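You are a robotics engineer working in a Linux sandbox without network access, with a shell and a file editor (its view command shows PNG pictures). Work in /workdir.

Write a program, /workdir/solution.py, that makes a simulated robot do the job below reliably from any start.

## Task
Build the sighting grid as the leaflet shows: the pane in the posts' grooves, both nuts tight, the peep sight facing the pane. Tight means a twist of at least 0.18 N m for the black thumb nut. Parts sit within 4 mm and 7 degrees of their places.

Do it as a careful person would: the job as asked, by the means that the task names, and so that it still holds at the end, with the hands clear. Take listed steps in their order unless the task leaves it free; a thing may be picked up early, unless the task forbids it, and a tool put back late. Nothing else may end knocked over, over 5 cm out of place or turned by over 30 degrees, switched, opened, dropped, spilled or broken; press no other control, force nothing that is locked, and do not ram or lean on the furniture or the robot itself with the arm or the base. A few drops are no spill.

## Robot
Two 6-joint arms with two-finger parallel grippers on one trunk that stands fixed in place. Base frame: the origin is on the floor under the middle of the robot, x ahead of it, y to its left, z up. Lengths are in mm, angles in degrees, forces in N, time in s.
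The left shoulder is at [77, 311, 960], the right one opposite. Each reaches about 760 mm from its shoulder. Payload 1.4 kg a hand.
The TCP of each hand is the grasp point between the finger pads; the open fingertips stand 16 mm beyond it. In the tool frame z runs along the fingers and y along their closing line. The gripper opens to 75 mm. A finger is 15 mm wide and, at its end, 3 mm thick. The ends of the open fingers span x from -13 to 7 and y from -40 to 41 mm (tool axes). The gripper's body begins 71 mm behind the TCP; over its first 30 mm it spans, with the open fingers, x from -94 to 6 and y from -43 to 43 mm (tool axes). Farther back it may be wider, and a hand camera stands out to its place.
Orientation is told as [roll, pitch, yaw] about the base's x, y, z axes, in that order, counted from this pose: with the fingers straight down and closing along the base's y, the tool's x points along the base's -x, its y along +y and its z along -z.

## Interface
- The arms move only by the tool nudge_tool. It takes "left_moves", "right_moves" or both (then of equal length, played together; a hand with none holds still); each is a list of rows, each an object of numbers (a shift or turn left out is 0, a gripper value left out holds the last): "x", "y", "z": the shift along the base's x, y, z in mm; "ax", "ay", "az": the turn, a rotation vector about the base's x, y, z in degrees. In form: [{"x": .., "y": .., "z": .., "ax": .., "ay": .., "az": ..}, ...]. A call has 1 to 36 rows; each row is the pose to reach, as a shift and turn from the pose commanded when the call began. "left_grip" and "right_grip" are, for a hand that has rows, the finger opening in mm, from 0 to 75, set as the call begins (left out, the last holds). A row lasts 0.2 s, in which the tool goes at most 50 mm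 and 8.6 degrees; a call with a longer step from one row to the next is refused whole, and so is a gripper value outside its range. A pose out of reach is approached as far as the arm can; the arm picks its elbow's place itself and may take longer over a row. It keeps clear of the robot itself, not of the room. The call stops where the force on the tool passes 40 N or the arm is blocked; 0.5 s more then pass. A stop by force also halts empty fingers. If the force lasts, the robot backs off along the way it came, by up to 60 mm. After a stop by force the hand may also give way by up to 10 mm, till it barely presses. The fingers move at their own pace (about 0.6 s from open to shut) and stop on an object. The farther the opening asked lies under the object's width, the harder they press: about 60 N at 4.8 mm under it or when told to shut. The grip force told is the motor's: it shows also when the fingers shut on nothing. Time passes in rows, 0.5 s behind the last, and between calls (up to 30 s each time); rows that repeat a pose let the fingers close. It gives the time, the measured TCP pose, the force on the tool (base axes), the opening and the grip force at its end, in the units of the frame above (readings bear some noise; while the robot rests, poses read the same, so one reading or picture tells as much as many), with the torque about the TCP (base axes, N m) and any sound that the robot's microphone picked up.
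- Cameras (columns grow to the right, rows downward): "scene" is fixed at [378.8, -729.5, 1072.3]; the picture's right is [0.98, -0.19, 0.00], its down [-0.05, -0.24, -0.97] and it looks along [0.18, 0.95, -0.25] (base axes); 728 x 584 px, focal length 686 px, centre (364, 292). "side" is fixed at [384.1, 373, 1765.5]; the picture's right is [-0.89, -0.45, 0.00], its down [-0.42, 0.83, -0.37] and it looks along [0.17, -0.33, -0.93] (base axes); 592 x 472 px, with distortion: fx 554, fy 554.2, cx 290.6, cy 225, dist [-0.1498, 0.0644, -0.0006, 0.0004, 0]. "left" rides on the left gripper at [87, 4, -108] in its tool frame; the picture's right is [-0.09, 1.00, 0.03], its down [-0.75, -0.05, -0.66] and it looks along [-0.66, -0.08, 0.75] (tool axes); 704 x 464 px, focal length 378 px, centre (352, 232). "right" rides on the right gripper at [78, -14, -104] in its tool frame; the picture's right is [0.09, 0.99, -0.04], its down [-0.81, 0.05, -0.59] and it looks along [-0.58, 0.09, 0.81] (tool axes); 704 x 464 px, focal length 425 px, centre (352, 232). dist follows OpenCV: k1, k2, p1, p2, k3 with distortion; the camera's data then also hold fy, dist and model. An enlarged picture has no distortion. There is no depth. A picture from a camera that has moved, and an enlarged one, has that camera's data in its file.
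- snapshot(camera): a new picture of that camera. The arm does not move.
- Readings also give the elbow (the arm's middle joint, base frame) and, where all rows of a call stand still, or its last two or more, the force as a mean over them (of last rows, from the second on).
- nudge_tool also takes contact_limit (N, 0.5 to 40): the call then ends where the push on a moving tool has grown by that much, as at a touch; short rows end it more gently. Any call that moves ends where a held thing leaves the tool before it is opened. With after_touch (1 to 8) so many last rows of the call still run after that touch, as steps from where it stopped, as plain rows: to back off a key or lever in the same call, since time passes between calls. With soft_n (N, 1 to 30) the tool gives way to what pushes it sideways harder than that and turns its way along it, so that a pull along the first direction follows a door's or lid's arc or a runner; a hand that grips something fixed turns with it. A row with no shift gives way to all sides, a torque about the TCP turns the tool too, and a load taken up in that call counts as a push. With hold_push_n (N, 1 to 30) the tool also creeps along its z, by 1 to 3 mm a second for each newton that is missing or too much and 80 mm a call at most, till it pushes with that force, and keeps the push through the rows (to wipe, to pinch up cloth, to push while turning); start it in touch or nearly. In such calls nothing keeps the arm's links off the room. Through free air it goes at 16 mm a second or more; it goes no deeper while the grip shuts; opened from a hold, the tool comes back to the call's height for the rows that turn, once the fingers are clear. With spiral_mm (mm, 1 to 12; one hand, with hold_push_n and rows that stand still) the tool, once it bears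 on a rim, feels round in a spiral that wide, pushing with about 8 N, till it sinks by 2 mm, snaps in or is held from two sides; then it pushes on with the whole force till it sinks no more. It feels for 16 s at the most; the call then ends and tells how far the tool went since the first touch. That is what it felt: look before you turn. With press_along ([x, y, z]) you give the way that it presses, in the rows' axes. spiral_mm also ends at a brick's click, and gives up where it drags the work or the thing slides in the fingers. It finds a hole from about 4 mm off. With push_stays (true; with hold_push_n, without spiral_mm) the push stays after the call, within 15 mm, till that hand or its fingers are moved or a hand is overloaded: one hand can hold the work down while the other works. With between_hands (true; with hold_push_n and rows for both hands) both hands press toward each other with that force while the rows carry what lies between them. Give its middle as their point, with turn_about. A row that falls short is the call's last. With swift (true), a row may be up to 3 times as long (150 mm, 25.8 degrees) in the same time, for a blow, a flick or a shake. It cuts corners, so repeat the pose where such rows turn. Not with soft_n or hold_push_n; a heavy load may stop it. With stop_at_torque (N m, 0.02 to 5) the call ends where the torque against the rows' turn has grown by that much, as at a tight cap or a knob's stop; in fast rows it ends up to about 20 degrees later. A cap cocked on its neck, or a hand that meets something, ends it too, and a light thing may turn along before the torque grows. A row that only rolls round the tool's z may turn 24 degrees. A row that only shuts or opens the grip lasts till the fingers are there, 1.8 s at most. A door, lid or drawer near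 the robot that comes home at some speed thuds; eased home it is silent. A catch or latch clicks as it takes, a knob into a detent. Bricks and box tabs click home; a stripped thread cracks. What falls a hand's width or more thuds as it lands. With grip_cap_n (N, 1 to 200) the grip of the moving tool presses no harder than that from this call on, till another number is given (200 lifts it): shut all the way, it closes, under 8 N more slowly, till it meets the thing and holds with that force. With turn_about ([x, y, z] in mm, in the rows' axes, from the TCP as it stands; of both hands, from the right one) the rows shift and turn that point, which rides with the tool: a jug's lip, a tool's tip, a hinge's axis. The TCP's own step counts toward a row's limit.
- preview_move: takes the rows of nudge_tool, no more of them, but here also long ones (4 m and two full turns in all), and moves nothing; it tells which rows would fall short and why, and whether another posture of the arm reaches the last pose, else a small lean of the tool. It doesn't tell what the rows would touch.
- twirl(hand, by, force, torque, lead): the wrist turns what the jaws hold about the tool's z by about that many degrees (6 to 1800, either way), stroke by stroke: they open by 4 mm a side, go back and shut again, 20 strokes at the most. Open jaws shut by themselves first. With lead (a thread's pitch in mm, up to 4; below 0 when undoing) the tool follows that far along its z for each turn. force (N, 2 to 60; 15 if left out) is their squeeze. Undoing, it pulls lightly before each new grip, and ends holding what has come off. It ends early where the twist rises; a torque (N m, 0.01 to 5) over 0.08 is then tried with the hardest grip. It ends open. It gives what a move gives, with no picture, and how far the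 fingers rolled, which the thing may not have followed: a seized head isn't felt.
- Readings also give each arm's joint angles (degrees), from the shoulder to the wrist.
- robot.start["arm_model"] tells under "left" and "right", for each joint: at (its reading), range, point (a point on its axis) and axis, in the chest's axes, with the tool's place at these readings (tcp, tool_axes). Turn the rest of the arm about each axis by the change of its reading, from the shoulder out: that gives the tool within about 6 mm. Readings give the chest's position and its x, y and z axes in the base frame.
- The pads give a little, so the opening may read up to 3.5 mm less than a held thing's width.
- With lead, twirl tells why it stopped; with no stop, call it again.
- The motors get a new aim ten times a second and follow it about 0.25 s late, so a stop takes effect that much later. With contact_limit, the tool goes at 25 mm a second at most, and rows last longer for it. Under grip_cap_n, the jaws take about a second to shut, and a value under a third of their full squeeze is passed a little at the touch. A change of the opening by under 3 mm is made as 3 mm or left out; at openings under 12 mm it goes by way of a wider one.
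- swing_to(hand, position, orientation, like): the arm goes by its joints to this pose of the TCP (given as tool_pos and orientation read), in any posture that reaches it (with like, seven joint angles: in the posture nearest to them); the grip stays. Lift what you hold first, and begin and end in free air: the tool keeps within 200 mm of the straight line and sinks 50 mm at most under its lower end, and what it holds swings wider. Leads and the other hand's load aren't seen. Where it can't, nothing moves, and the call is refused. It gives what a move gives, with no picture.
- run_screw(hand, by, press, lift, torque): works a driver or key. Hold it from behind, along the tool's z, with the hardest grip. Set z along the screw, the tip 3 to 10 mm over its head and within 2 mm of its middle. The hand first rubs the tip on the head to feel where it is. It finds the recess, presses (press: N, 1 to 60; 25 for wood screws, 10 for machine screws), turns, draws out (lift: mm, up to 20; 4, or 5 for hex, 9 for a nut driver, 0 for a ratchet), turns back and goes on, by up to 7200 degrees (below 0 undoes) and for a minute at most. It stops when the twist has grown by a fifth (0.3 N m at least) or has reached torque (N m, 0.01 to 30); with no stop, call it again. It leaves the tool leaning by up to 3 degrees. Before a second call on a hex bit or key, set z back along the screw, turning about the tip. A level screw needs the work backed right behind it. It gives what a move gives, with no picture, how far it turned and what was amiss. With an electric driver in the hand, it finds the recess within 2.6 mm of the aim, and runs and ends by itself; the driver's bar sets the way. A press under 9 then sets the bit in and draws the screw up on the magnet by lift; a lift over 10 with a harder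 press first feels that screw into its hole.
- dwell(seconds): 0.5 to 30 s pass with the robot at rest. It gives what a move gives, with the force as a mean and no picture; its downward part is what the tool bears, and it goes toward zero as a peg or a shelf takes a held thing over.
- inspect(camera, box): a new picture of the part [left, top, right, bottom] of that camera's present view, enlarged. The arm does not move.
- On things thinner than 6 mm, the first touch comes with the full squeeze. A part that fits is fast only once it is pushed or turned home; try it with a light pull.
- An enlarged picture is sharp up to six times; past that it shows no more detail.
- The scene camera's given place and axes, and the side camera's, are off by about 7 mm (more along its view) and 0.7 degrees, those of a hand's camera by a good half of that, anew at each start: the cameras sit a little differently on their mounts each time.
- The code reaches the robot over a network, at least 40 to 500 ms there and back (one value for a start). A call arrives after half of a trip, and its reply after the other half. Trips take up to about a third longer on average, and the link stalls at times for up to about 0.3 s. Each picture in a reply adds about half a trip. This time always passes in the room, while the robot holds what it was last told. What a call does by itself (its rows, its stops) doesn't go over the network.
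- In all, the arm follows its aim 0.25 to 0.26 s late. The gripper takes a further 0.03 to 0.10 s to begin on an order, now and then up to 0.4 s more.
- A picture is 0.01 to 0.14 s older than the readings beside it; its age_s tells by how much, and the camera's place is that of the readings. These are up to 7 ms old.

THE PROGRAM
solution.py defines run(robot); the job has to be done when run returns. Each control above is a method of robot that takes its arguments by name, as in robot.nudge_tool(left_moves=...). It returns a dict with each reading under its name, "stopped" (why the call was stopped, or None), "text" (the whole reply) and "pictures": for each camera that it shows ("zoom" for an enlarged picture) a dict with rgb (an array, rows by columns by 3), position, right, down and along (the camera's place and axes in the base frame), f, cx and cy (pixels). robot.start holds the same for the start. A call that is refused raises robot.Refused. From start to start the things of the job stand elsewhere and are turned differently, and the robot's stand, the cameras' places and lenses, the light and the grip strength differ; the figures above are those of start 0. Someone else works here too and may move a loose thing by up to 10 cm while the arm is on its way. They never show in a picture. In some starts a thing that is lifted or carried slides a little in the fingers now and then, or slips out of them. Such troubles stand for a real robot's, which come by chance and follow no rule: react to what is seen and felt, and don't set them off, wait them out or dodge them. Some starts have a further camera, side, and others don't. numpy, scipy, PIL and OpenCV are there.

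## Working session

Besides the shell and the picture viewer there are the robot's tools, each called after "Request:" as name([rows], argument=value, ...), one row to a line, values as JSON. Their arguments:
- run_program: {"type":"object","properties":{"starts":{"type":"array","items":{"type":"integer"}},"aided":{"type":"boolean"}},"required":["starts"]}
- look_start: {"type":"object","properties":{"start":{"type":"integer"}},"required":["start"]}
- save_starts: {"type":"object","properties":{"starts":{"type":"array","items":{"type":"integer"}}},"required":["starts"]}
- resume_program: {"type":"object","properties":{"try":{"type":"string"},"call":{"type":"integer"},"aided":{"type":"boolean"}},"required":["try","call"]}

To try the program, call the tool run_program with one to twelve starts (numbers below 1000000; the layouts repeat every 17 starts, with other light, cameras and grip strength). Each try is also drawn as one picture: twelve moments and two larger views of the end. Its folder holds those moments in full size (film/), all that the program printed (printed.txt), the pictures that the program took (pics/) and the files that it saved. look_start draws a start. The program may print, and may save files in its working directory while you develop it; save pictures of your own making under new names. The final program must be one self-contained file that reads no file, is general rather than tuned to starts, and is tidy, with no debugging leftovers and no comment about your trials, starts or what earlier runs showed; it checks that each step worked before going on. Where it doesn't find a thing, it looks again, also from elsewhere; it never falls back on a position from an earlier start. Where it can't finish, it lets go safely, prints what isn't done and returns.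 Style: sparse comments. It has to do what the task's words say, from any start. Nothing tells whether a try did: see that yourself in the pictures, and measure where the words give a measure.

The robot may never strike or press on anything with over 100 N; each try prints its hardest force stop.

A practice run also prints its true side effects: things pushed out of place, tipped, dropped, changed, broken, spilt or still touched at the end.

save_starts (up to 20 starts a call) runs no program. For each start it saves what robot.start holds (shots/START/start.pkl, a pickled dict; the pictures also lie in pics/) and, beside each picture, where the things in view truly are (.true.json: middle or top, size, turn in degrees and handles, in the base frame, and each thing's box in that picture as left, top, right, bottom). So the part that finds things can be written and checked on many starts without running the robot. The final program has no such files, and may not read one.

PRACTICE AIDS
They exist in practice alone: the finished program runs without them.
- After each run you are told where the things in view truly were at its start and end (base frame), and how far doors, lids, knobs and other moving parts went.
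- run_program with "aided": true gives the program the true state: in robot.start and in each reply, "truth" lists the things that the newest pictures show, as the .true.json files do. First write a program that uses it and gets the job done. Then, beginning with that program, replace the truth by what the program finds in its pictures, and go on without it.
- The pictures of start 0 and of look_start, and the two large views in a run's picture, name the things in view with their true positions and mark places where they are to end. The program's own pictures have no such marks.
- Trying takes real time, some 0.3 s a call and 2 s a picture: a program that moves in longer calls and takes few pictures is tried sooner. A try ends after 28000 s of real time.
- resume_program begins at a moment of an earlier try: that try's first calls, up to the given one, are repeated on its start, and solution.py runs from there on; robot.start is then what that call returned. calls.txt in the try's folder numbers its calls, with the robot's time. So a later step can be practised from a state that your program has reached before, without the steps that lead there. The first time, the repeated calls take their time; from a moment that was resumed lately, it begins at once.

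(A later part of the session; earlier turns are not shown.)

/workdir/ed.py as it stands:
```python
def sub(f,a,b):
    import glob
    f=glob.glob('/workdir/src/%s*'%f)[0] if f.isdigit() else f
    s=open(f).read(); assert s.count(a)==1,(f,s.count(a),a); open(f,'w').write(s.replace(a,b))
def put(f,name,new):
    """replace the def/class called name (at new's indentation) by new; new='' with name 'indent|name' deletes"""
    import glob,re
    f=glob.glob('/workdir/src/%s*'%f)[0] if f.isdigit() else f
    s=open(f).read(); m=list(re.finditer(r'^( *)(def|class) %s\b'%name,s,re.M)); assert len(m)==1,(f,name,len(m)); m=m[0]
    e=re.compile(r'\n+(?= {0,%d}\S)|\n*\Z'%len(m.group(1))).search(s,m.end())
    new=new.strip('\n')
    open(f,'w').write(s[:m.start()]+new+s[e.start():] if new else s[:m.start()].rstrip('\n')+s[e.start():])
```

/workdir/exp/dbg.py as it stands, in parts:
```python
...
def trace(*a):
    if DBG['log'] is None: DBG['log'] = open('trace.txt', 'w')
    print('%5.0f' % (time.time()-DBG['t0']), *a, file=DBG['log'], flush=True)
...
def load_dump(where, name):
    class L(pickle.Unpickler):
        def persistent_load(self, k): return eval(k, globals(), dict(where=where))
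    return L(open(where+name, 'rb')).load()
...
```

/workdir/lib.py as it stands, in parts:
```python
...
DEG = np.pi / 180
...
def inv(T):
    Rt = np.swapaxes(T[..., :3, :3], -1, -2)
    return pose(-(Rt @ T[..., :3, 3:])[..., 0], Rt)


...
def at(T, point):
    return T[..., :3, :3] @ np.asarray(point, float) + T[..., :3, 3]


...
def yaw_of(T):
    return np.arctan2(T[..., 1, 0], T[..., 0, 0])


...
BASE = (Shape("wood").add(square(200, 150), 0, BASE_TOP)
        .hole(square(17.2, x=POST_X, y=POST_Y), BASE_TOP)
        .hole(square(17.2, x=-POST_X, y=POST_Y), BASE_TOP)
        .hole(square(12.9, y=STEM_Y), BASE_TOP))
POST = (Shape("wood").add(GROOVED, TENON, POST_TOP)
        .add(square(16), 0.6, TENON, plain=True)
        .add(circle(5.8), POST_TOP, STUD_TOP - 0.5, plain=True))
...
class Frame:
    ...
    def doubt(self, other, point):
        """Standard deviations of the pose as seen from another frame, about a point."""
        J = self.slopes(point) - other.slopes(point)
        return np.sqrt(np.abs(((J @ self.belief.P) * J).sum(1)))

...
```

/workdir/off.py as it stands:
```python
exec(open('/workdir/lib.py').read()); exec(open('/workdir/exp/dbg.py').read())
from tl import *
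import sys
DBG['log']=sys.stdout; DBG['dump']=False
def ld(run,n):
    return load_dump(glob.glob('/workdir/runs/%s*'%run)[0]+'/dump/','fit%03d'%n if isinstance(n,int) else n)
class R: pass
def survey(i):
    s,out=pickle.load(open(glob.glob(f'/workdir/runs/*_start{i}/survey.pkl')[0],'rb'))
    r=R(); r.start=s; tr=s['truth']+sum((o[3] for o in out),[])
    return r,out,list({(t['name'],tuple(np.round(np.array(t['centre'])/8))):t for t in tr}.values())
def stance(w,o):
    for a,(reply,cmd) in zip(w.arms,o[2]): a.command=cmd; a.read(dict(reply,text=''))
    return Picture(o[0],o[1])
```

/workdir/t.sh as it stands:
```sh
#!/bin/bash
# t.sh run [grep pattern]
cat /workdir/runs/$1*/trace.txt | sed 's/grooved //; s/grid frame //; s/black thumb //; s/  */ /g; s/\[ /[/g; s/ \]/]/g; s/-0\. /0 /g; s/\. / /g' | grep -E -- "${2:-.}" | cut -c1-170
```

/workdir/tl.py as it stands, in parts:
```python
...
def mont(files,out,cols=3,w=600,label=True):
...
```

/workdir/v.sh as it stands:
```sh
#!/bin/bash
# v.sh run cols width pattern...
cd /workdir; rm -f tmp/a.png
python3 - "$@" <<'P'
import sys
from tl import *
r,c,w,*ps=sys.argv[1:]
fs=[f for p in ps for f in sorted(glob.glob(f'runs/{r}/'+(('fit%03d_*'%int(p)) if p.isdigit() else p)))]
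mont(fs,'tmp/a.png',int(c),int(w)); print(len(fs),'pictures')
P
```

Request:
run_program(starts=[1,2,8,12], aided=true)

```text
start 1: the program ran to its end; ended at 757 s after 389 calls; force stops 0; side effects: none; picture: runs/032_start1/film.png
truly, at the start (base frame, mm): grid frame base middle [432.0, 0.0, 746.0], turned -97.0 degrees; grooved post middle [365.0, 156.0, 818.0], turned 165.0 degrees; grooved post middle [427.0, 152.0, 818.0], turned 9.0 degrees; grid pane middle [448.0, -192.0, 793.0], turned -16.0 degrees; top rail middle [263.0, -72.0, 743.0], turned -90.0 degrees; sight stem middle [257.0, 134.0, 762.0], turned 79.0 degrees; peep sight middle [230.0, 59.0, 757.0], turned -57.0 degrees; black thumb nut middle [342.0, -300.0, 743.0], turned 54.0 degrees; black thumb nut middle [228.0, -233.0, 743.0], turned -17.0 degrees; post holder middle [427.0, 152.0, 746.0], turned -93.0 degrees; pane holder middle [448.0, -190.0, 747.0], turned -106.0 degrees; wooden palm middle [454.0, 304.0, 783.0], turned -126.0 degrees; thick thumb middle [280.0, 362.0, 763.0], turned -73.0 degrees; brass column middle [451.0, -377.0, 812.0], turned -85.0 degrees; prism arm middle [257.0, -380.0, 750.0], turned -130.0 degrees; column holder middle [451.0, -377.0, 749.0], turned -85.0 degrees
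truly, at the end (base frame, mm): grid frame base middle [432.0, 0.0, 746.0], turned -97.0 degrees; grooved post middle [489.0, 72.0, 819.0], turned -97.0 degrees; grooved post middle [470.0, -83.0, 819.0], turned 83.0 degrees; grid pane middle [455.0, -1.0, 780.0], turned -97.0 degrees; top rail middle [263.0, -72.0, 743.0], turned -90.0 degrees; sight stem middle [257.0, 134.0, 762.0], turned 79.0 degrees; peep sight middle [230.0, 59.0, 757.0], turned -57.0 degrees; black thumb nut middle [342.0, -300.0, 743.0], turned 54.0 degrees; black thumb nut middle [228.0, -233.0, 743.0], turned -17.0 degrees; leaflet middle [615.0, 571.0, 868.0], turned -85.0 degrees; brass column middle [451.0, -377.0, 812.0], turned -85.0 degrees; leaflet middle [633.0, -553.0, 868.0], turned -93.0 degrees; wooden palm middle [454.0, 304.0, 783.0], turned -126.0 degrees; lucida board middle [406.0, -591.0, 763.0], turned -96.0 degrees; wrist stand middle [328.0, 510.0, 766.0], turned -78.0 degrees; long fingertip middle [387.0, 643.0, 772.0], turned -111.0 degrees
Setback: the post is not where it was
Setback: the part that goes in the grooves is not found
Setback: the part that goes in the grooves is not found
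Setback: the part that goes in the grooves is not found
Not done 756.5

start 2: the program ran to its end; ended at 491 s after 259 calls; force stops 0; side effects: none; picture: runs/032_start2/film.png
truly, at the start (base frame, mm): grid frame base middle [411.0, 34.0, 753.0], turned -90.0 degrees; grooved post middle [462.0, -119.0, 825.0], turned -168.0 degrees; grooved post middle [405.0, -144.0, 825.0], turned -66.0 degrees; grid pane middle [473.0, 188.0, 800.0], turned 169.0 degrees; top rail middle [239.0, 134.0, 750.0], turned -82.0 degrees; sight stem middle [457.0, 285.0, 769.0], turned 122.0 degrees; peep sight middle [227.0, 264.0, 764.0], turned -80.0 degrees; black thumb nut middle [242.0, -100.0, 750.0], turned 42.0 degrees; black thumb nut middle [229.0, -42.0, 750.0], turned -146.0 degrees; pane holder middle [473.0, 186.0, 754.0], turned 79.0 degrees; post holder middle [405.0, -144.0, 753.0], turned 114.0 degrees; thick thumb middle [375.0, 384.0, 770.0], turned -134.0 degrees; wooden palm middle [420.0, 417.0, 790.0], turned -69.0 degrees; brass column middle [423.0, -297.0, 819.0], turned -39.0 degrees; column holder middle [423.0, -297.0, 756.0], turned -39.0 degrees; prism arm middle [261.0, -343.0, 757.0], turned -78.0 degrees
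truly, at the end (base frame, mm): grid frame base middle [411.0, 34.0, 753.0], turned -90.0 degrees; grooved post middle [459.0, 108.0, 826.0], turned -89.0 degrees; grooved post middle [459.0, -40.0, 826.0], turned 90.0 degrees; grid pane middle [506.0, 41.0, 760.0], turned 2.0 degrees; top rail middle [239.0, 134.0, 750.0], turned -82.0 degrees; sight stem middle [457.0, 285.0, 769.0], turned 122.0 degrees; peep sight middle [227.0, 264.0, 764.0], turned -80.0 degrees; black thumb nut middle [242.0, -100.0, 750.0], turned 42.0 degrees; black thumb nut middle [229.0, -42.0, 750.0], turned -146.0 degrees; leaflet middle [671.0, 11.0, 875.0], turned -89.0 degrees; pane holder middle [473.0, 186.0, 754.0], turned 79.0 degrees; post holder middle [396.0, -136.0, 753.0], turned 112.0 degrees; brass column middle [423.0, -297.0, 819.0], turned -39.0 degrees; column holder middle [423.0, -297.0, 756.0], turned -39.0 degrees; thick thumb middle [375.0, 384.0, 770.0], turned -134.0 degrees; wooden palm middle [420.0, 417.0, 790.0], turned -69.0 degrees
Setback: the post is not where it was
Setback: the pane is not where it was
Setback: the pane is not where it was
Setback: the post is not where it was
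Not done 442.0

start 8: the program ran to its end; ended at 1385 s after 605 calls; force stops 0; side effects: none; picture: runs/032_start8/film.png
truly, at the start (base frame, mm): grid frame base middle [435.0, 157.0, 752.0], turned -69.0 degrees; grooved post middle [307.0, 272.0, 824.0], turned 39.0 degrees; grooved post middle [356.0, 310.0, 824.0], turned 140.0 degrees; grid pane middle [512.0, -34.0, 799.0], turned 14.0 degrees; top rail middle [342.0, -89.0, 749.0], turned -88.0 degrees; sight stem middle [556.0, 451.0, 768.0], turned 173.0 degrees; peep sight middle [582.0, 232.0, 763.0], turned 8.0 degrees; black thumb nut middle [408.0, -76.0, 749.0], turned 164.0 degrees; black thumb nut middle [323.0, 41.0, 749.0], turned 74.0 degrees; post holder middle [356.0, 310.0, 752.0], turned -52.0 degrees; pane holder middle [511.0, -32.0, 753.0], turned -76.0 degrees; brass column middle [519.0, -178.0, 818.0], turned -28.0 degrees; column holder middle [519.0, -178.0, 755.0], turned -28.0 degrees; prism arm middle [395.0, -283.0, 756.0], turned -68.0 degrees; thick thumb middle [305.0, 540.0, 769.0], turned -103.0 degrees; wooden palm middle [525.0, 541.0, 789.0], turned -87.0 degrees
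truly, at the end (base frame, mm): grid frame base middle [435.0, 157.0, 752.0], turned -69.0 degrees; grooved post middle [453.0, 243.0, 825.0], turned -72.0 degrees; grooved post middle [506.0, 105.0, 825.0], turned 108.0 degrees; grid pane middle [480.0, 174.0, 817.0], turned -69.0 degrees; top rail middle [480.0, 175.0, 881.0], turned -69.0 degrees; sight stem middle [387.0, 139.0, 774.0], turned 111.0 degrees; peep sight middle [582.0, 232.0, 763.0], turned 8.0 degrees; black thumb nut middle [506.0, 105.0, 896.0], turned 171.0 degrees; black thumb nut middle [453.0, 243.0, 896.0], turned 80.0 degrees; leaflet middle [768.0, 141.0, 874.0], turned -90.0 degrees; post holder middle [355.0, 311.0, 752.0], turned -52.0 degrees; wooden palm middle [525.0, 540.0, 789.0], turned -90.0 degrees; pane holder middle [511.0, -31.0, 753.0], turned -76.0 degrees; brass column middle [519.0, -178.0, 818.0], turned -28.0 degrees; prism arm middle [395.0, -283.0, 756.0], turned -68.0 degrees; column holder middle [519.0, -178.0, 755.0], turned -28.0 degrees
Setback: the pane is not where it was
Setback: the pane is not where it was
Setback: the pane is not where it was
Setback: the fingers missed the peep sight
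Not done 1365.3

start 12: the program ran to its end; ended at 406 s after 271 calls; force stops 0; side effects: none; picture: runs/032_start12/film.png
truly, at the start (base frame, mm): grid frame base middle [403.0, -57.0, 761.0], turned -91.0 degrees; grooved post middle [343.0, -262.0, 832.0], turned -66.0 degrees; grooved post middle [404.0, -249.0, 832.0], turned -175.0 degrees; grid pane middle [363.0, 111.0, 808.0], turned -15.0 degrees; top rail middle [520.0, -83.0, 757.0], turned -95.0 degrees; sight stem middle [295.0, 41.0, 776.0], turned -37.0 degrees; peep sight middle [305.0, 244.0, 772.0], turned -150.0 degrees; black thumb nut middle [226.0, -166.0, 758.0], turned -51.0 degrees; black thumb nut middle [271.0, -81.0, 758.0], turned 158.0 degrees; pane holder middle [364.0, 113.0, 762.0], turned -105.0 degrees; post holder middle [404.0, -249.0, 760.0], turned -78.0 degrees; thick thumb middle [348.0, 296.0, 778.0], turned -77.0 degrees; wooden palm middle [446.0, 261.0, 797.0], turned -79.0 degrees; brass column middle [465.0, -357.0, 827.0], turned -36.0 degrees; prism arm middle [268.0, -410.0, 764.0], turned -116.0 degrees; column holder middle [465.0, -357.0, 764.0], turned -36.0 degrees
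truly, at the end (base frame, mm): grid frame base middle [403.0, -57.0, 761.0], turned -91.0 degrees; grooved post middle [452.0, 17.0, 833.0], turned -91.0 degrees; grooved post middle [450.0, -131.0, 833.0], turned 90.0 degrees; grid pane middle [451.0, -57.0, 826.0], turned -91.0 degrees; top rail middle [520.0, -83.0, 757.0], turned -95.0 degrees; sight stem middle [295.0, 41.0, 776.0], turned -37.0 degrees; peep sight middle [305.0, 244.0, 772.0], turned -150.0 degrees; black thumb nut middle [226.0, -166.0, 758.0], turned -51.0 degrees; black thumb nut middle [271.0, -81.0, 758.0], turned 158.0 degrees; wrist stand middle [359.0, 513.0, 781.0], turned -48.0 degrees; brass column middle [465.0, -357.0, 827.0], turned -36.0 degrees; prism arm middle [268.0, -410.0, 764.0], turned -116.0 degrees; lucida board middle [374.0, -627.0, 778.0], turned -88.0 degrees; thick thumb middle [348.0, 296.0, 778.0], turned -77.0 degrees; column holder middle [465.0, -357.0, 764.0], turned -36.0 degrees; wooden palm middle [446.0, 261.0, 797.0], turned -79.0 degrees
Setback: the part that goes on the posts is out of reach
Setback: the part that goes on the posts is out of reach
Setback: the part that goes on the posts is out of reach
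Setback: the part that goes on the posts is out of reach
Not done 406.4
```

```bash
cd /workdir && ./t.sh 032_start1/ | awk '/STEP 1/{f=1} f' | grep -v -E "guess|confirm" | head -120
```

```text
cat: '/workdir/runs/032_start1/*/trace.txt': No such file or directory
```

```bash
cd /workdir && cat > t.sh <<'E'
#!/bin/bash
# t.sh run start [from-pattern [to-pattern [grep]]]
cat /workdir/runs/0$1_start$2/trace.txt | awk -v a="${3:-.}" -v b="${4:-NEVER}" '$0~a{f=1} f{print} f&&$0~b{exit}' | sed 's/^ *[0-9]* //; s/  */ /g; s/\[ /[/g; s/ \]/]/g; s/-0\. /0 /g; s/\. / /g' | grep -E -- "${5:-.}" | cut -c1-150
E
./t.sh 32 1 "STEP 2" SETBACK
```

```text
STEP 2 clock 126.0
===== post in socket 2 left 0.5 tilt 44 clock 126.0
 fit 92 all right base 0.66 lder 0.53 lder 0.68 post 0.59 post 0.38 pane 0.33 nut 0.71
 fit 93 all left base 0.79 lder 0.47 post 0.31 post 0.43 pane 0.34 rail 0.66 nut 0.45 nut 0.42 stem 0.06 ight 0.42
 fit 94 inger le:86/0.41 le:85/0.36 [0 0.2 0.1 0 0 -0.]
 fit 95 post le:144/0.30 [0 0 0 0 0 0.]
 fit 96 post le:194/0.44 [0 0 0 0 0 0.]
at grasp [0.72 -0.03 -0.13 0.11 0.09 0.1]
opening 23.5 39.6
 fit 97 post le:151/0.47 [-1.1 1.5 0.4 0.9 0.5 -0.5]
 load 0.5 0.47
 fit 98 post le:140/0.47 [-1 -0.7 1.2 0.6 0.4 0.1]
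 load 4 0.19
 fit 99 post le:146/0.47 [-1.1 1.1 0.6 1.8 0.5 -0.4]
 load 9 0.38
in hand [0.08 -0.29 -0.26 0.62 1.02 0.11] 23.5
 fit 100 all left lder 0.58 post 0.72 pane 0.35
 fit 101 base sc:122/0.38 si:79/0.73 ri:287/0.42 [-0.1 0 0 0 0 0.1]
 fit 102 post le:155/0.20 sc:85/0.43 ri:175/0.01 [1.7 0.1 -0.1 0 -1 1.2]
 load 0.5 0.21
 fit 103 post le:155/0.42 sc:87/0.40 ri:185/0.46 [1.7 0 -3.6 -0.1 -0.9 0.6]
 load 4 0.38
 fit 104 post le:123/0.45 sc:87/0.40 ri:185/0.46 [1.8 0 -3.6 -0.1 -1 0.8]
 load 9 0.38
 aim 3.0448768787911207 [2.51 -1.31 2.7 -0.5 -0.62 -0.06] doubt [0.23 0.12 0.13 0.09 0.23 0.26]
 fit 105 base sc:124/0.41 si:76/0.61 ri:252/0.42 [-0.2 -0.1 0 0 0 0.]
 fit 106 post le:158/0.54 sc:87/0.49 ri:216/0.48 [-0.2 -0.1 -0.1 0.1 0.1 0.4]
 load 0.5 0.53
 fit 107 post le:150/0.41 sc:87/0.48 ri:215/0.47 [-0.2 -0.1 -0.1 0.1 0.2 0.3]
 load 4 0.44
 fit 108 post le:147/0.50 sc:86/0.51 ri:214/0.49 [-0.2 -0.1 -0.1 0.1 0.2 0.4]
 load 9 0.44
 aim 1.4355036155664083 [0.92 0.23 1.37 -0.36 -0.33 -0.54] doubt [0.27 0.11 0.14 0.09 0.23 0.2]
 fit 109 base sc:124/0.43 si:77/0.57 ri:257/0.45 [-0.1 -0.1 0 0 0 0.]
 fit 110 post le:146/0.52 sc:87/0.47 ri:208/0.49 [-0.2 0.1 -0.3 0.1 0.2 -0.1]
 load 0.5 0.53
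 fit 111 post le:147/0.52 sc:86/0.46 ri:208/0.50 [-0.3 0.1 -0.3 0.1 0.3 -0.1]
 load 4 0.45
 fit 112 post le:147/0.52 sc:87/0.46 ri:208/0.50 [-0.3 0.1 -0.3 0.1 0.3 -0.1]
 load 9 0.45
 aim 0.9081696452436264 [0.52 -0.03 -0.23 -0.5 -0.38 -0.19] doubt [0.26 0.1 0.13 0.09 0.23 0.2]
 lower [3.24 3.3] [-0.21 0.85 -3.27 -0.26 -0.16 -0.18]
 lower [-1.52 -1.36] [0.06 -0.28 1.44 -0.61 -0.4 -0.25]
 lower [-5.19 -5.] [0.2 -0.15 5.09 -0.74 -0.45 -0.31]
 entered [-10.29 -10.25]
 fit 113 base sc:123/0.28 si:78/0.78 ri:242/0.40 [-0.1 -0.4 -0.1 0 0 0.]
 fit 114 post le:146/0.51 sc:84/0.52 ri:203/0.49 [0.4 -0.3 0.2 -0.1 -0.4 0.2]
 load 0.5 0.53
 fit 115 post le:150/0.52 sc:84/0.46 ri:203/0.42 [0.9 -0.3 0 -0.2 -0.9 0.1]
 load 4 0.42
 fit 116 post le:149/0.51 sc:86/0.49 ri:201/0.48 [0.5 -0.3 0.2 -0.1 -0.5 0.2]
 load 9 0.44
 seen [-9.92 -9.91] [0.37 -0.09 -9.92 0 -0.39 0.18]
 home [0.88 0.82] [-0.87 0.06 -0.85 0.27 0.44 -0.2]
 fit 117 base sc:122/0.29 si:95/0.93 ri:210/0.45 [-0.1 -0.1 -0.1 0 0 -0.]
 fit 118 post le:145/0.41 sc:83/0.40 si:60/0.72 ri:214/0.48 [-1.9 1.9 0.8 0 0 0.3]
guess post [469 -74 819.] 0 83 0.52
 fit 119 post le:143/0.44 sc:84/0.40 si:60/0.54 ri:214/0.47 [-2.6 2.1 0 0 -0.1 -0.1]
guess post [469 -74 819.] 0 82 0.5
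RESULT post [-1.9 1.89 0.84 -0.01 0.01 0.26] [0.96 0.96]
STEP 3 clock 173.7
===== pane in the grooves right 0.6 tilt 40 clock 129.7
 fit 120 all left base 0.71 lder 0.11 post 0.44 post 0.47
 fit 121 all right base 0.64 lder 0.92 post 0.26 pane 0.46
 fit 122 inger ri:92/0.36 ri:87/0.32 [-0.1 -0.1 0 0 0 0.4]
 fit 123 pane ri:118/0.50 [0 0 0 0 0 -0.]
 fit 124 pane ri:160/0.56 [0 0 0 0 0 0.]
at grasp [-0.5 -0.7 0.18 0.34 0.33 0.23]
opening 2.3 31.5
 fit 125 pane ri:145/0.34 [3.6 -0.3 0.2 0.1 -1.2 0.1]
 load 0.5 0.35
 fit 126 pane ri:142/0.41 [7.4 -1.2 0.8 -0.1 -2.1 -0.2]
 load 4 0.38
 fit 127 pane ri:126/0.34 [6 -1.6 -11 0.8 4 2.]
 load 9 0.25
in hand [-3.86 0.05 2.21 -0.31 -1.75 0.4] 2.3
 fit 128 all right lder 0.84 post 0.52
 fit 129 post ri:32/0.51 sc:373/0.61 si:29/0.47 le:302/0.56 [-0.4 0 0.2 0 0 0.1]
 fit 130 post sc:213/0.06 le:400/0.20 [0 0 0 0 0 0.]
SETBACK the post is not where it was
```

```bash
cd /workdir && tail -n +12 runs/032_start1/truth.txt | head -40; ./v.sh '032_start1' 3 560 118 129
```

```text
73  grooved post [364.0, 156.0, 849.0] 165.0 0
76  grooved post [487.0, 72.0, 846.0] -98.0 1
81  grooved post [489.0, 67.0, 836.0] -97.0 0
85  grooved post [488.0, 67.0, 826.0] -97.0 0
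89  grooved post [489.0, 67.0, 819.0] -97.0 0
96  grooved post [424.0, 153.0, 848.0] 9.0 1
96  post holder [425.0, 153.0, 746.0] -93.0 0
99  grooved post [469.0, -79.0, 845.0] 83.0 1
104  grooved post [469.0, -80.0, 836.0] 83.0 0
112  grooved post [469.0, -80.0, 824.0] 82.0 1
116  grooved post [470.0, -79.0, 819.0] 82.0 0
124  grid pane [447.0, -191.0, 827.0] -16.0 2
127  grid pane [478.0, -11.0, 944.0] 84.0 5
130  grooved post [489.0, 72.0, 819.0] -97.0 4
130  grooved post [470.0, -83.0, 819.0] 83.0 3
130  grid pane [455.0, -1.0, 780.0] -97.0 90
5 pictures
```

```bash
cd /workdir && ./v.sh '032_start1' 3 560 117 129
```

```text
7 pictures
```

View /workdir/tmp/a.png

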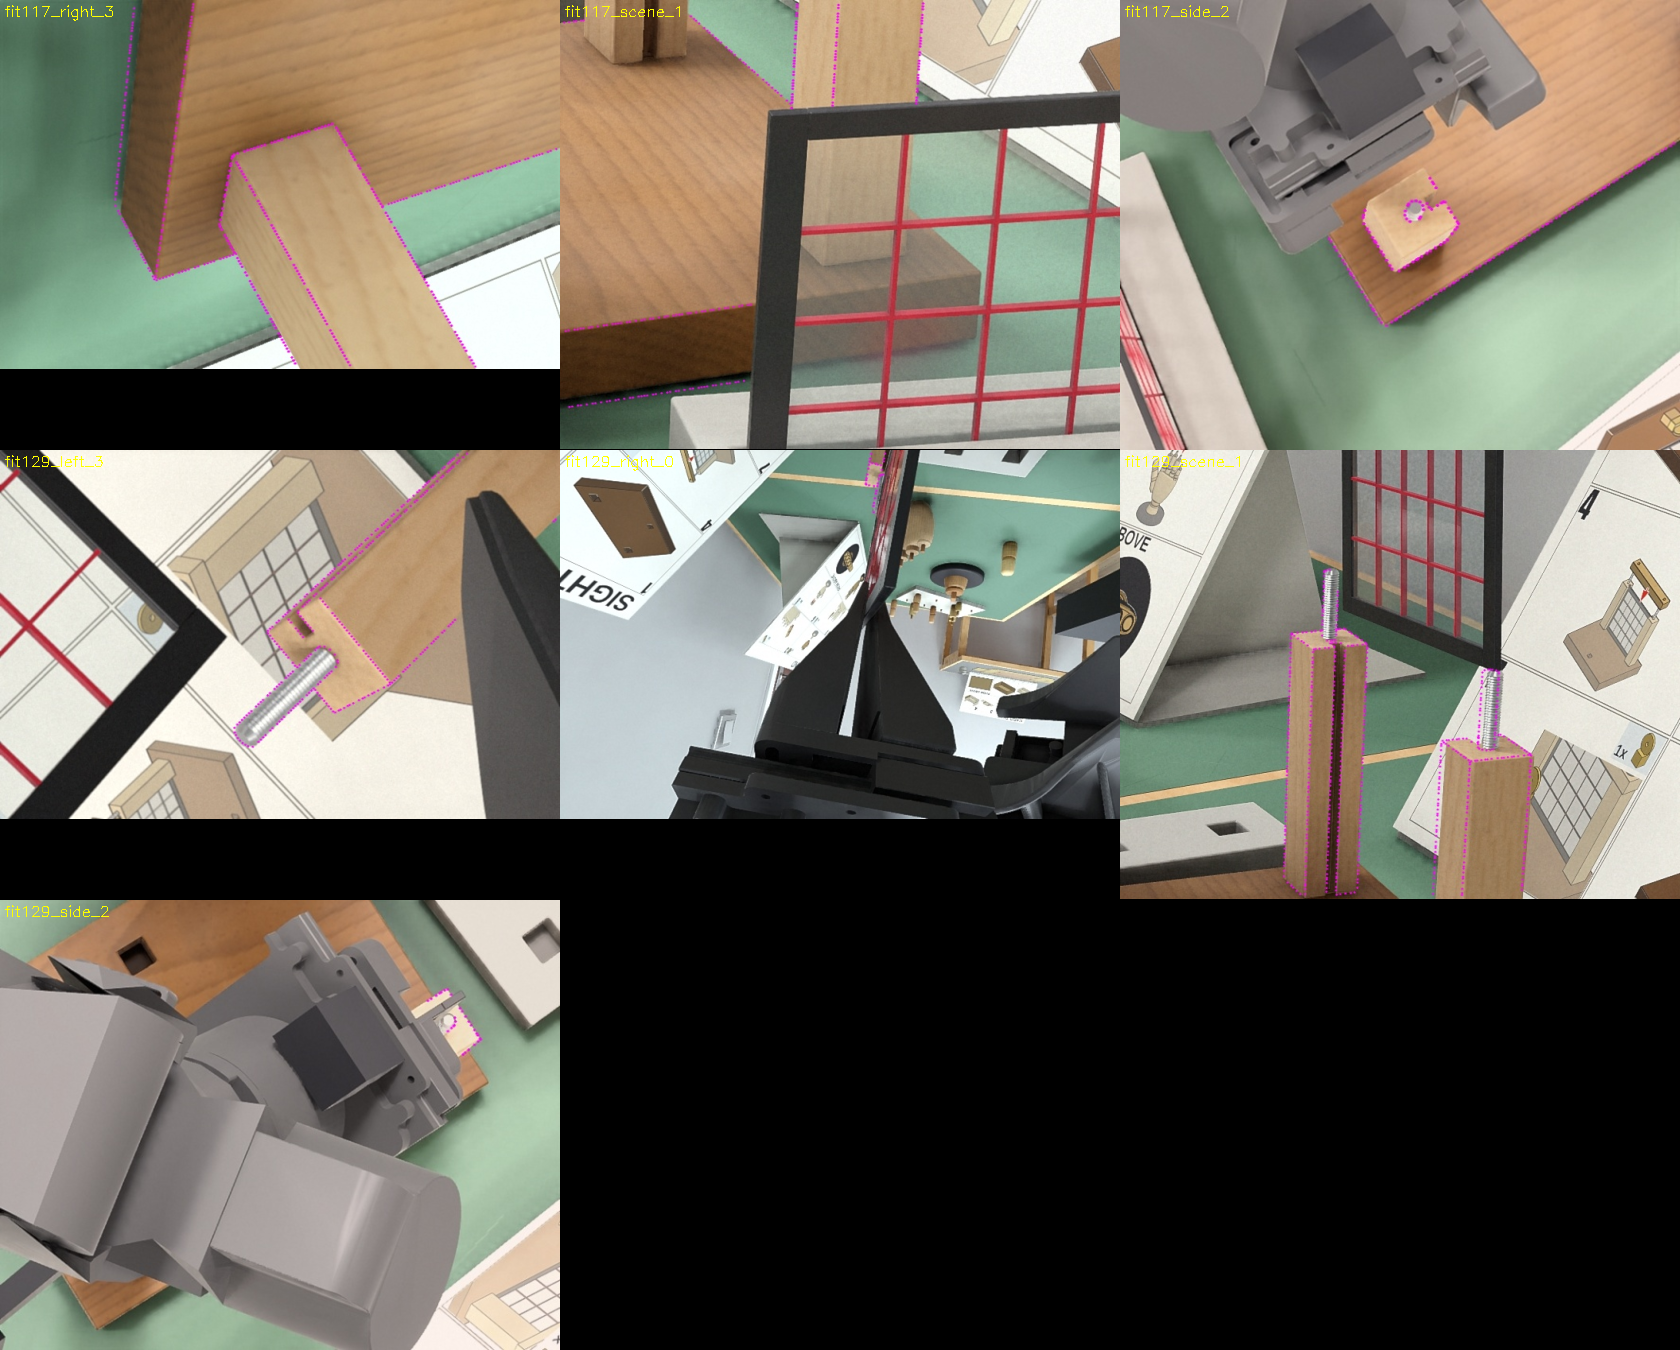

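```bash
cd /workdir && python3 - <<'E'
from off import *
for n in (89,91,92,101,113,116,117,118,119,120,121,129,130):
    w,p,t=ld('032_start1',n); g=lambda s:[t for t in w.things if t.shape is s]; B=g(BASE)[0]
    print(n,t[0].name,B.place,round(yaw_of(B.T)/DEG,2),[at(inv(B.T),x.place) for x in g(POST)],w.cameras['scene'].place,np.linalg.eigvalsh(w.belief.P).min().round(9))
E
```

```text
89 post [400.73 -53.93 747.38] -90.42 [array([193.92,   3.94,   5.28]), array([-73.89,  47.84,   6.76])] [ 132.75 1066.6  1339.91] -0.0
91 base [400.77 -53.93 747.31] -90.42 [array([74.7 , 46.04, 38.71]), array([-73.89,  47.84,   6.76])] [ 132.77 1066.59 1339.84] -0.0
92 base [401.3  -54.32 747.06] -90.42 [array([75.61, 45.81, 39.35]), array([-73.83,  47.95,   6.69])] [ 133.08 1066.2  1339.57] -0.0
101 post [400.58 -54.1  747.31] -90.42 [array([73.94, 48.16, 13.19]), array([-73.87,  48.02,   6.62])] [ 132.9  1066.69 1339.82] -0.0
113 pane [399.94 -54.31 747.46] -90.42 [array([74.31, 48.14,  6.62]), array([-73.93,  48.03,   6.62])] [ 132.64 1066.74 1339.98] -0.0
116 post [399.84 -54.26 747.53] -90.42 [array([74.31, 48.14,  6.61]), array([-73.93,  48.03,   6.62])] [ 132.6  1066.81 1340.05] -0.0
117 post [399.78 -54.25 747.45] -90.42 [array([74.33, 48.13,  6.61]), array([-73.92,  48.09,   6.58])] [ 132.58 1066.82 1339.97] -0.0
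118 pane [399.76 -54.25 747.47] -90.42 [array([74.34, 48.12,  6.63]), array([-73.92,  48.09,   6.58])] [ 132.57 1066.83 1339.99] -0.0
119 pane [399.76 -54.25 747.47] -90.42 [array([74.34, 48.12,  6.63]), array([-73.92,  48.09,   6.58])] [ 132.57 1066.83 1339.99] -0.0
120 pane [399.76 -54.25 747.47] -90.42 [array([74.34, 48.12,  6.63]), array([-73.92,  48.09,   6.58])] [ 132.57 1066.83 1339.99] -0.0
121 post [399.73 -54.29 747.43] -90.42 [array([74.34, 48.12,  6.61]), array([-73.92,  48.1 ,   6.57])] [ 132.49 1066.84 1340.07] -0.0
129 pane [399.7  -54.44 747.19] -90.4 [array([74.37, 48.12,  6.61]), array([-73.95,  48.21,   6.51])] [ 132.21 1066.9  1340.17] -0.0
130 post [399.74 -54.5  747.15] -90.4 [array([74.37, 48.12,  6.6 ]), array([-73.95,  48.22,   6.5 ])] [ 132.16 1066.85 1340.19] -0.0
```

```bash
cd /workdir && python3 - <<'E'
from ed import *
put('off.py','ld','''
def ld(run,start,n):
    return load_dump('/workdir/runs/%03d_start%d/dump/'%(run,start),'fit%03d'%n if isinstance(n,int) else n)
''')
E
python3 - <<'E'
from off import *
for n in (89,92,101,113,117,118,120,121,129,130):
    w,p,t=ld(32,1,n); g=lambda s:[t for t in w.things if t.shape is s]; B=g(BASE)[0]
    print(n,t[0].name,B.place,round(yaw_of(B.T)/DEG,2),*[at(inv(B.T),x.place) for x in g(POST)],w.cameras['scene'].place,[x.parent.name for x in g(POST)],B.doubt(w.table,B.place)[:2])
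E
```

```text
89 post [433.17   3.98 735.33] -97.3 [-150.7   -23.61    5.42] [-73.98  48.18  13.42] [ -20.24 -804.04 1162.71] ['post holder', 'palm'] [0.55 0.59]
92 base [433.06   3.96 735.18] -97.29 [-150.73  -23.61    5.44] [-74.26  48.31   6.56] [ -20.38 -804.19 1162.75] ['post holder', 'base'] [0.55 0.59]
101 base [432.91   4.2  735.2 ] -97.26 [72.93 46.79 36.78] [-74.25  48.31   6.61] [ -20.28 -804.05 1162.53] ['palm', 'base'] [0.55 0.59]
113 base [432.57   3.98 735.12] -97.22 [73.96 48.07 11.73] [-74.21  48.36   6.57] [ -20.87 -804.55 1162.45] ['palm', 'base'] [1.14 1.16]
117 base [432.56   3.52 735.  ] -97.19 [74. 48.  6.] [-74.2   48.36   6.57] [ -20.94 -804.66 1162.51] ['base', 'base'] [1.14 1.16]
118 post [432.49   3.45 734.92] -97.19 [73.92 48.06  6.09] [-74.2   48.37   6.57] [ -21.02 -804.76 1162.48] ['base', 'base'] [0.55 0.59]
120 base [430.64   5.46 734.89] -97.09 [74.15 47.89  6.96] [-74.19  48.37   6.58] [ -21.52 -803.48 1162.36] ['base', 'base'] [0.55 0.59]
121 base [430.65   5.51 734.87] -97.09 [74.17 47.9   6.97] [-74.19  48.38   6.58] [ -21.5  -803.44 1162.33] ['base', 'base'] [0.55 0.59]
129 post [430.84   5.37 735.  ] -97.1 [74.14 47.92  6.87] [-74.2   48.35   6.56] [ -21.39 -803.53 1162.39] ['base', 'base'] [0.55 0.59]
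130 post [430.45   5.33 735.2 ] -97.08 [74.15 47.88  6.87] [-74.19  48.37   6.52] [ -21.73 -803.71 1162.68] ['base', 'base'] [0.55 0.59]
```

```bash
cd /workdir && ./t.sh 32 2 . NEVER | grep -B7 SETBACK | head -40; echo; ./t.sh 32 8 | grep -B5 SETBACK; ./t.sh 32 8 . NEVER "=====|RESULT|twist|stroke True|SURVEY"
```

```text
RESULT post [0.77 1.08 0.15 -0.02 0.53 -0.65] [0.08 0.09]
STEP 2 clock 144.4
===== post in socket 2 right 0.5 tilt 29 clock 92.0
 fit 104 all left base 0.70 lder 0.37 lder 0.05 post 0.43 post 0.06 pane 0.50 nut 0.65
 fit 105 all right lder 0.01 post 0.03
 fit 106 inger ri:107/0.48 ri:109/0.34 [0 0.1 0.1 0 0 -0.]
 fit 107 post ri:142/0.05 [0 0 0 0 0 0.]
SETBACK the post is not where it was
--
RESULT post [0.02 -0.25 0.6 -0.02 -0.15 -0.05] [0.67 0.67]
STEP 4 clock 284.5
===== pane in the grooves left 0.5 tilt 40 clock 233.3
 fit 162 all right base 0.67 lder 0.64 post 0.62 pane 0.44 stem 0.56 post 0.54
 fit 163 all left base 0.80 lder 0.47 post 0.40 pane 0.24 post 0.32
 fit 164 inger le:75/0.51 le:75/0.52 [0 0 0 0 0 -0.1]
 fit 165 pane le:118/0.23 [0 0 0 0 0 0.]
SETBACK the pane is not where it was
--
SURVEY [] base 2/0 0 0 1 0 1 0 1 2 1 1 0
STEP 5 clock 356.7
===== pane in the grooves left 1.1 tilt 55 clock 332.8
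 fit 181 all right base 0.80 lder 0.29 post 0.69 pane 0.40 lder 0.78 post 0.71
 fit 182 all left post 0.45 pane 0.13
 fit 183 inger le:75/0.38 le:75/0.42 [0 0 0 0 0 -0.]
 fit 184 pane le:107/0.14 [0 0 0 0 0 0.]
SETBACK the pane is not where it was
--
 load 0.5 0.53
 fit 212 pane le:135/0.23 sc:192/0.63 si:138/0.29 ri:120/0.92 ri:136/0.10 [0.1 11.8 -4.9 6.2 0 0.3]
 load 4 0.39
 fit 213 pane le:136/0.25 sc:192/0.55 si:138/0.38 ri:121/0.77 ri:135/0.55 [0.2 12 -4.9 6 0 0.1]
 load 9 0.45
 aim 18.55616905570582 [-5.91 5.63 -20.2 1.72 2.07 0.07] doubt [0.16 0.08 0.1 0.05 0.08 0.1]
 fit 214 post sc:220/0.09 si:10/0.08 ri:352/0.09 [0 0 0 0 0 0.]
SETBACK the post is not where it was

 fit 157 all right base 0.54 lder 0.59 post 0.33 post 0.47 rail 0.59 nut 0.71 ight 0.44
 fit 158 all left lder 0.85 post 0.26 pane 0.46
 fit 159 inger le:104/0.44 le:104/0.37 [0 0 0 0 0 0.]
 fit 160 pane le:122/0.51 [0.1 -0.1 0 0 0 -0.]
 fit 161 pane le:153/0.23 [0 0 0 0 0 0.]
SETBACK the pane is not where it was
--
===== pane in the grooves left 1.6 tilt 40 clock 287.1
 fit 177 all right base 0.66 lder 0.67 lder 0.64 post 0.32 post 0.45 pane 0.29 stem 0.42 ight 0.43
 fit 178 all left base 0.66 lder 0.89 post 0.43 pane 0.21 ight 0.38
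 fit 179 inger le:104/0.41 le:104/0.37 [0 0 0 0 0 0.]
 fit 180 pane le:121/0.17 [0 0 0 0 0 0.]
SETBACK the pane is not where it was
--
 fit 196 all right base 0.49 lder 0.47 lder 0.53 post 0.69 post 0.57 pane 0.16 rail 0.45 nut 0.55 stem 0.36
 fit 197 all left lder 0.81 post 0.25 pane 0.50
 fit 198 inger le:104/0.45 le:104/0.42 [0 0 0 0 0 -0.]
 fit 199 pane le:121/0.49 [0 0 0 0 0 -0.]
 fit 200 pane le:154/0.17 [0 0 0 0 0 0.]
SETBACK the pane is not where it was
--
 fit 370 inger le:105/0.53 le:106/0.58 [0 0 0 0 0 -0.]
 fit 371 sight le:97/0.62 [0 0 0 0 0 -0.]
 fit 372 sight le:98/0.52 [0 0 0 0 0 0.]
at grasp [-1.18 0.27 0.98 0.06 -0.03 0.21]
opening 26.4 21.4
SETBACK the fingers missed the peep sight
SURVEY [] base 7/0 0 1 1 1 0 1 2 1 1 2 1
===== post in socket 1 left 0.3 tilt 25 clock 35.9
RESULT post [-0.27 0.08 0.69 0 0.01 0.03] [0.69 0.68]
===== post in socket 2 left 0.4 tilt 39 clock 158.2
RESULT post [0.61 -0.34 0.59 -0.06 -0.06 -0.16] [0.69 0.67]
===== pane in the grooves left 1.0 tilt 50 clock 223.9
SURVEY [] base 8/0 0 1 1 1 0 1 1 1 1 2 1
===== pane in the grooves left 1.6 tilt 40 clock 287.1
SURVEY [] base 7/0 0 1 1 1 0 1 1 1 1 2 1
===== pane in the grooves left 2.3 tilt 50 clock 372.0
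SURVEY [] base 7/0 0 1 1 1 0 1 1 1 1 2 1
===== pane in the grooves left 2.6 tilt 45 clock 466.6
RESULT pane [-0.25 -0.51 0.18 0 -0.06 0.36] [0.27 0.23]
===== rail on the posts left 0.7 tilt 35 clock 590.0
RESULT rail [0.19 0.27 0.42 0.22 -0.49 0.41] [0.29 0.36]
===== nut on stud 1 left 0.5 tilt 39 clock 647.0
RESULT nut [-0.15 -0.38 -0.22 0.47 -1.05 0.06] [-0.13 -0.13]
===== screw left tilt 0 arc 230 clock 699.4
 stroke True 1.0 24.7 [0.07, 0.07, -0.06]
 twist 0.31 0.9
 twist 0.3 0.7
 twist 0.28 0.5
 twist 0.34 0.4
 twist 0.26 0.3
 twist 0.33 0.3
===== nut on stud 2 left 0.5 tilt 49 clock 923.0
RESULT nut [-0.93 -0.08 0.15 0.09 -1.4 -1.37] [0.23 0.23]
===== screw left tilt 35 arc 145 clock 977.3
 stroke True 1.4 24.8 [0.13, 0.03, 0.0]
 twist 0.16 1.1
 twist 0.25 0.2
 twist 0.23 0.2
 twist 0.23 0.2
 twist 0.26 0.2
 twist 0.21 0.2
 twist 0.26 0.2
 twist 0.21 0.2
 twist 0.2 0.2
 twist 0.24 0.1
 twist 0.21 0.2
 twist 0.18 0.2
 twist 0.22 0.1
 twist 0.22 0.2
 stroke True 1.4 24.6 [0.04, 0.05, 0.11]
 twist 0.22 0.6
 twist 0.22 0.1
 twist 0.24 0.2
 twist 0.21 0.1
 twist 0.24 0.2
 twist 0.22 0.1
 twist 0.29 0.1
 twist 0.22 0.1
 twist 0.21 0.2
 twist 0.27 0.1
 twist 0.27 0.1
===== stem in the base left 0.6 tilt 25 clock 1297.3
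RESULT stem [0.67 0.3 0.13 0.69 -0.48 1.07] [0.14 0.34]
===== peep sight on the stem left 1.2 tilt 35 clock 1359.0
```

```bash
cd /workdir && tail -n +12 runs/032_start2/truth.txt | head -22; python3 - <<'E'
from tl import *
import glob
f=lambda s,n:sorted(glob.glob(f'runs/032_start{s}/fit{n:03d}_*'))
mont(f(8,161)+f(8,178)+f(8,372)+f(2,163)+f(2,182)+f(8,158),'tmp/a.png',3,600)
E
```

```text
82  grooved post [461.0, -118.0, 852.0] -168.0 0
82  grooved post [397.0, -136.0, 825.0] -68.0 0
82  post holder [397.0, -136.0, 753.0] 112.0 0
83  grooved post [458.0, 107.0, 856.0] -90.0 0
88  grooved post [459.0, 107.0, 845.0] -89.0 1
92  grooved post [458.0, 106.0, 844.0] -90.0 1
96  grooved post [458.0, 107.0, 835.0] -91.0 1
100  grooved post [459.0, 108.0, 826.0] -90.0 0
144  grooved post [395.0, -136.0, 855.0] -68.0 0
145  grooved post [457.0, -41.0, 857.0] 90.0 1
150  grooved post [460.0, -39.0, 843.0] 90.0 0
154  grooved post [458.0, -40.0, 832.0] 90.0 0
158  grooved post [459.0, -40.0, 826.0] 90.0 0
204  grid pane [471.0, 191.0, 833.0] 169.0 3
207  grid pane [460.0, 39.0, 951.0] 90.0 5
213  grooved post [457.0, 108.0, 826.0] -90.0 2
213  grid pane [460.0, 46.0, 927.0] 90.0 10
```

View /workdir/tmp/a.png

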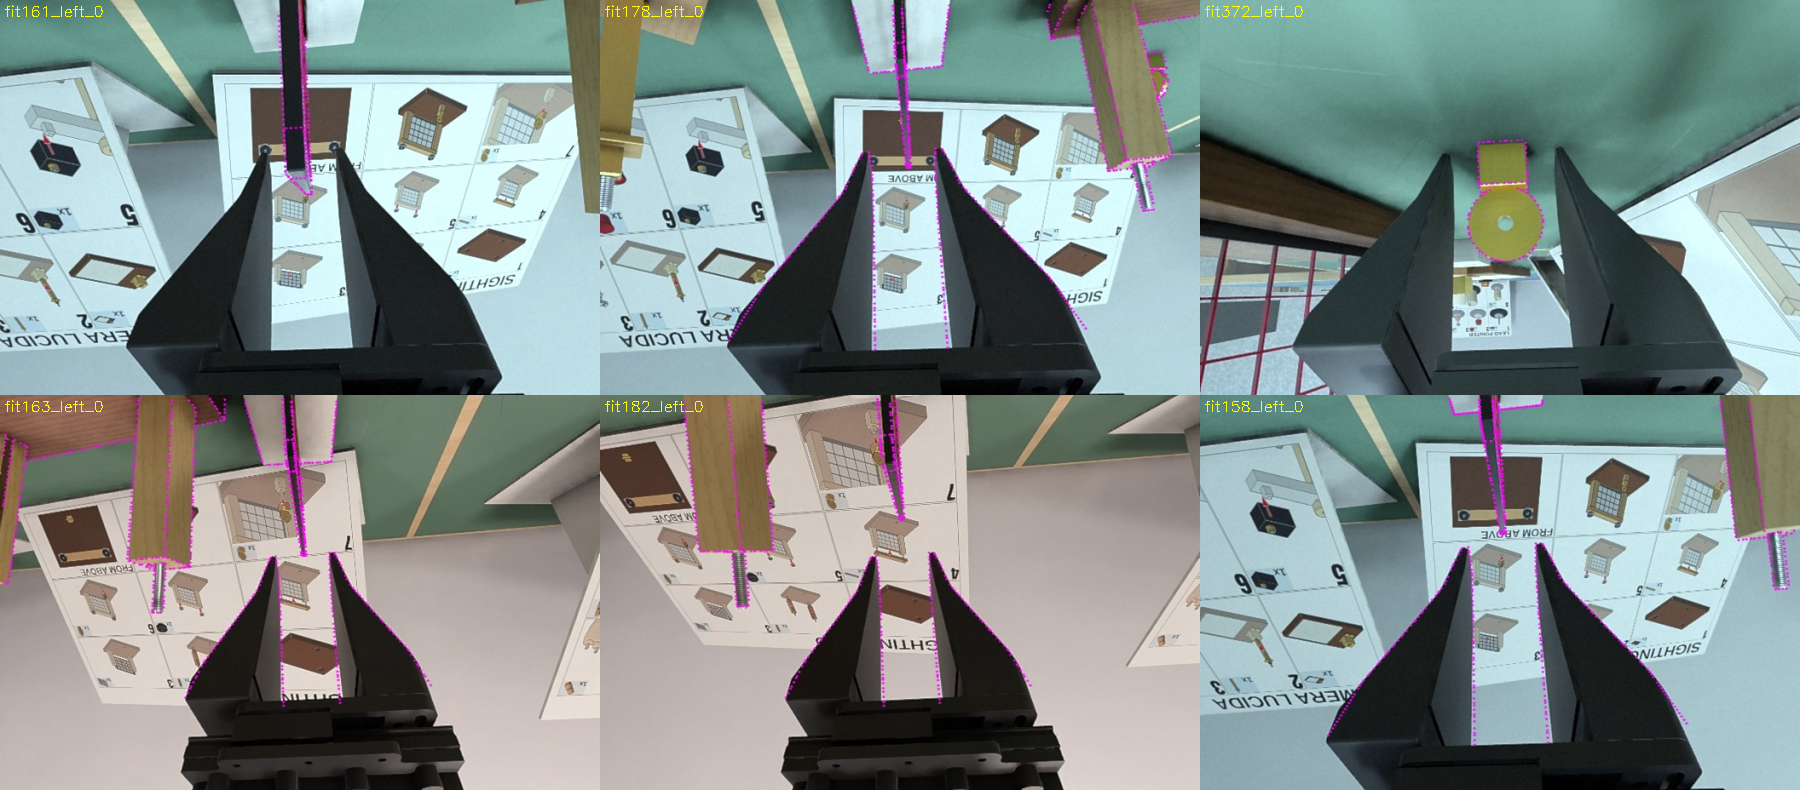

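```bash
cd /workdir && ls runs | tail -25 | tr '\n' ' '; grep -E "^ *[0-9]+ [80] 0\.[0-9]" runs/02[89]*/trace.txt | cut -d: -f2 | cut -c7-200; grep -E "turned|seen" runs/028*/trace.txt | tail -5 | cut -c1-200; grep nut runs/032_start8/truth.txt | tail -12
```

```text
026_start1 027_start1 028_start1 029_start1 030_start0 030_start1 030_start10 030_start11 030_start2 030_start3 030_start4 030_start5 030_start6 030_start7 030_start8 030_start9 031_start12 031_start13 031_start14 031_start15 031_start16 032_start1 032_start12 032_start2 032_start8 8 0.1 [0.01, 0.01, 0.01] [-1.7, -1.0, 9.6] [-1.2  1.5 -1.5 -0.2  0.1  0.2] [('rail', [478.0, -7.0, 875.0], -97.0), (' nut', [471.0, -79.0, 890.0], 157.0)]
8 0.2 [-0.07, 0.03, 0.14] [-1.9, -1.4, 10.1] [ 0.1 -0.   0.  -0.  -0.  -0.1] [('rail', [479.0, -7.0, 875.0], -97.0), (' nut', [471.0, -79.0, 890.0], 157.0)]
8 0.3 [-0.09, 0.03, 0.11] [0.1, -0.1, 11.0] [ 0.2 -0.3 -0.   0.   0.1 -0.4] [('rail', [479.0, -7.0, 875.0], -97.0), (' nut', [471.0, -79.0, 890.0], 157.0)]
8 0.3 [-0.06, 0.01, 0.13] [1.1, -0.6, 11.7] [ 0.2 -0.2  0.   0.   0.1 -0.3] [('rail', [479.0, -7.0, 875.0], -97.0), (' nut', [471.0, -79.0, 890.0], 157.0)]
8 0.4 [-0.08, 0.04, 0.21] [1.4, 0.2, 12.5] [ 0.2 -0.4  0.   0.1  0.1 -0.5] [('rail', [480.0, -7.0, 875.0], -98.0), (' nut', [471.0, -79.0, 890.0], 156.0)]
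8 0.4 [0.04, 0.05, 0.26] [2.6, -0.1, 12.6] [ 0.  -0.   0.1  0.   0.1 -0.4] [('rail', [480.0, -7.0, 875.0], -98.0), (' nut', [471.0, -79.0, 890.0], 156.0)]
8 0.5 [0.06, 0.03, 0.26] [0.4, 0.1, 12.0] [ 0.9 -1.8 -0.1  0.   0.1 -0.6] [('rail', [481.0, -7.0, 875.0], -98.0), (' nut', [471.0, -79.0, 890.0], 156.0)]
8 0.5 [-0.01, 0.06, 0.34] [2.7, 0.6, 13.8] [-0.3  0.6  0.1  0.   0.1 -0.4] [('rail', [481.0, -7.0, 875.0], -98.0), (' nut', [471.0, -80.0, 890.0], 155.0)]
0 0.1 [-0.01, -0.02, 0.11] [4.1, 1.7, 0.8] [-0.2 -0.1  0.1  0.   0.   0.1] [('rail', [481.0, -7.0, 875.0], -98.0), (' nut', [471.0, -80.0, 890.0], 155.0)]
0 0.2 [0.02, 0.03, 0.17] [6.5, 1.7, 0.2] [ 0.1 -0.1  0.1 -0.  -0.  -0.1] [('rail', [481.0, -7.0, 875.0], -98.0), (' nut', [471.0, -80.0, 890.0], 155.0)]
0 0.3 [0.0, -0.01, 0.18] [7.3, 3.7, 1.9] [ 0.3 -0.4  0.1 -0.   0.  -0.3] [('rail', [481.0, -7.0, 875.0], -99.0), (' nut', [471.0, -80.0, 890.0], 155.0)]
0 0.3 [0.0, -0.02, 0.28] [5.0, 2.2, -1.5] [-0.4  0.3 -0.1  0.  -0.  -0.2] [('rail', [481.0, -7.0, 875.0], -99.0), (' nut', [471.0, -80.0, 890.0], 155.0)]
0 0.4 [-0.06, 0.05, 0.28] [6.8, 2.3, 0.3] [ 0.  -0.  -0.  -0.   0.  -0.4] [('rail', [482.0, -7.0, 875.0], -99.0), (' nut', [471.0, -80.0, 890.0], 154.0)]
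0 0.4 [0.0, 0.02, 0.32] [5.9, 2.7, -0.2] [ 0.2 -0.1  0.   0.   0.  -0.2] [('rail', [482.0, -8.0, 875.0], -99.0), (' nut', [472.0, -80.0, 890.0], 154.0)]
0 0.5 [-0.06, 0.03, 0.39] [7.2, 2.1, 0.8] [-0.2  0.2  0.   0.   0.1 -0.8] [('rail', [482.0, -8.0, 875.0], -99.0), (' nut', [472.0, -80.0, 890.0], 154.0)]
0 0.5 [-0.01, 0.0, 0.45] [6.5, 2.8, 0.4] [ 0.2 -0.4 -0.   0.1  0.1 -0.7] [('rail', [482.0, -8.0, 875.0], -99.0), (' nut', [472.0, -80.0, 890.0], 153.0)]
283  black thumb nut [453.0, 245.0, 902.0] 93.0 0
292  black thumb nut [453.0, 244.0, 900.0] 137.0 0
295  black thumb nut [453.0, 244.0, 898.0] -177.0 0
298  black thumb nut [453.0, 244.0, 896.0] -132.0 0
305  black thumb nut [408.0, -76.0, 778.0] 164.0 0
308  black thumb nut [505.0, 105.0, 925.0] -180.0 2
313  black thumb nut [507.0, 105.0, 913.0] -180.0 2
317  black thumb nut [506.0, 105.0, 902.0] -179.0 0
328  black thumb nut [506.0, 105.0, 900.0] -19.0 0
334  black thumb nut [506.0, 105.0, 898.0] -141.0 0
339  black thumb nut [506.0, 105.0, 896.0] -122.0 0
341  black thumb nut [454.0, 243.0, 897.0] 80.0 0
```

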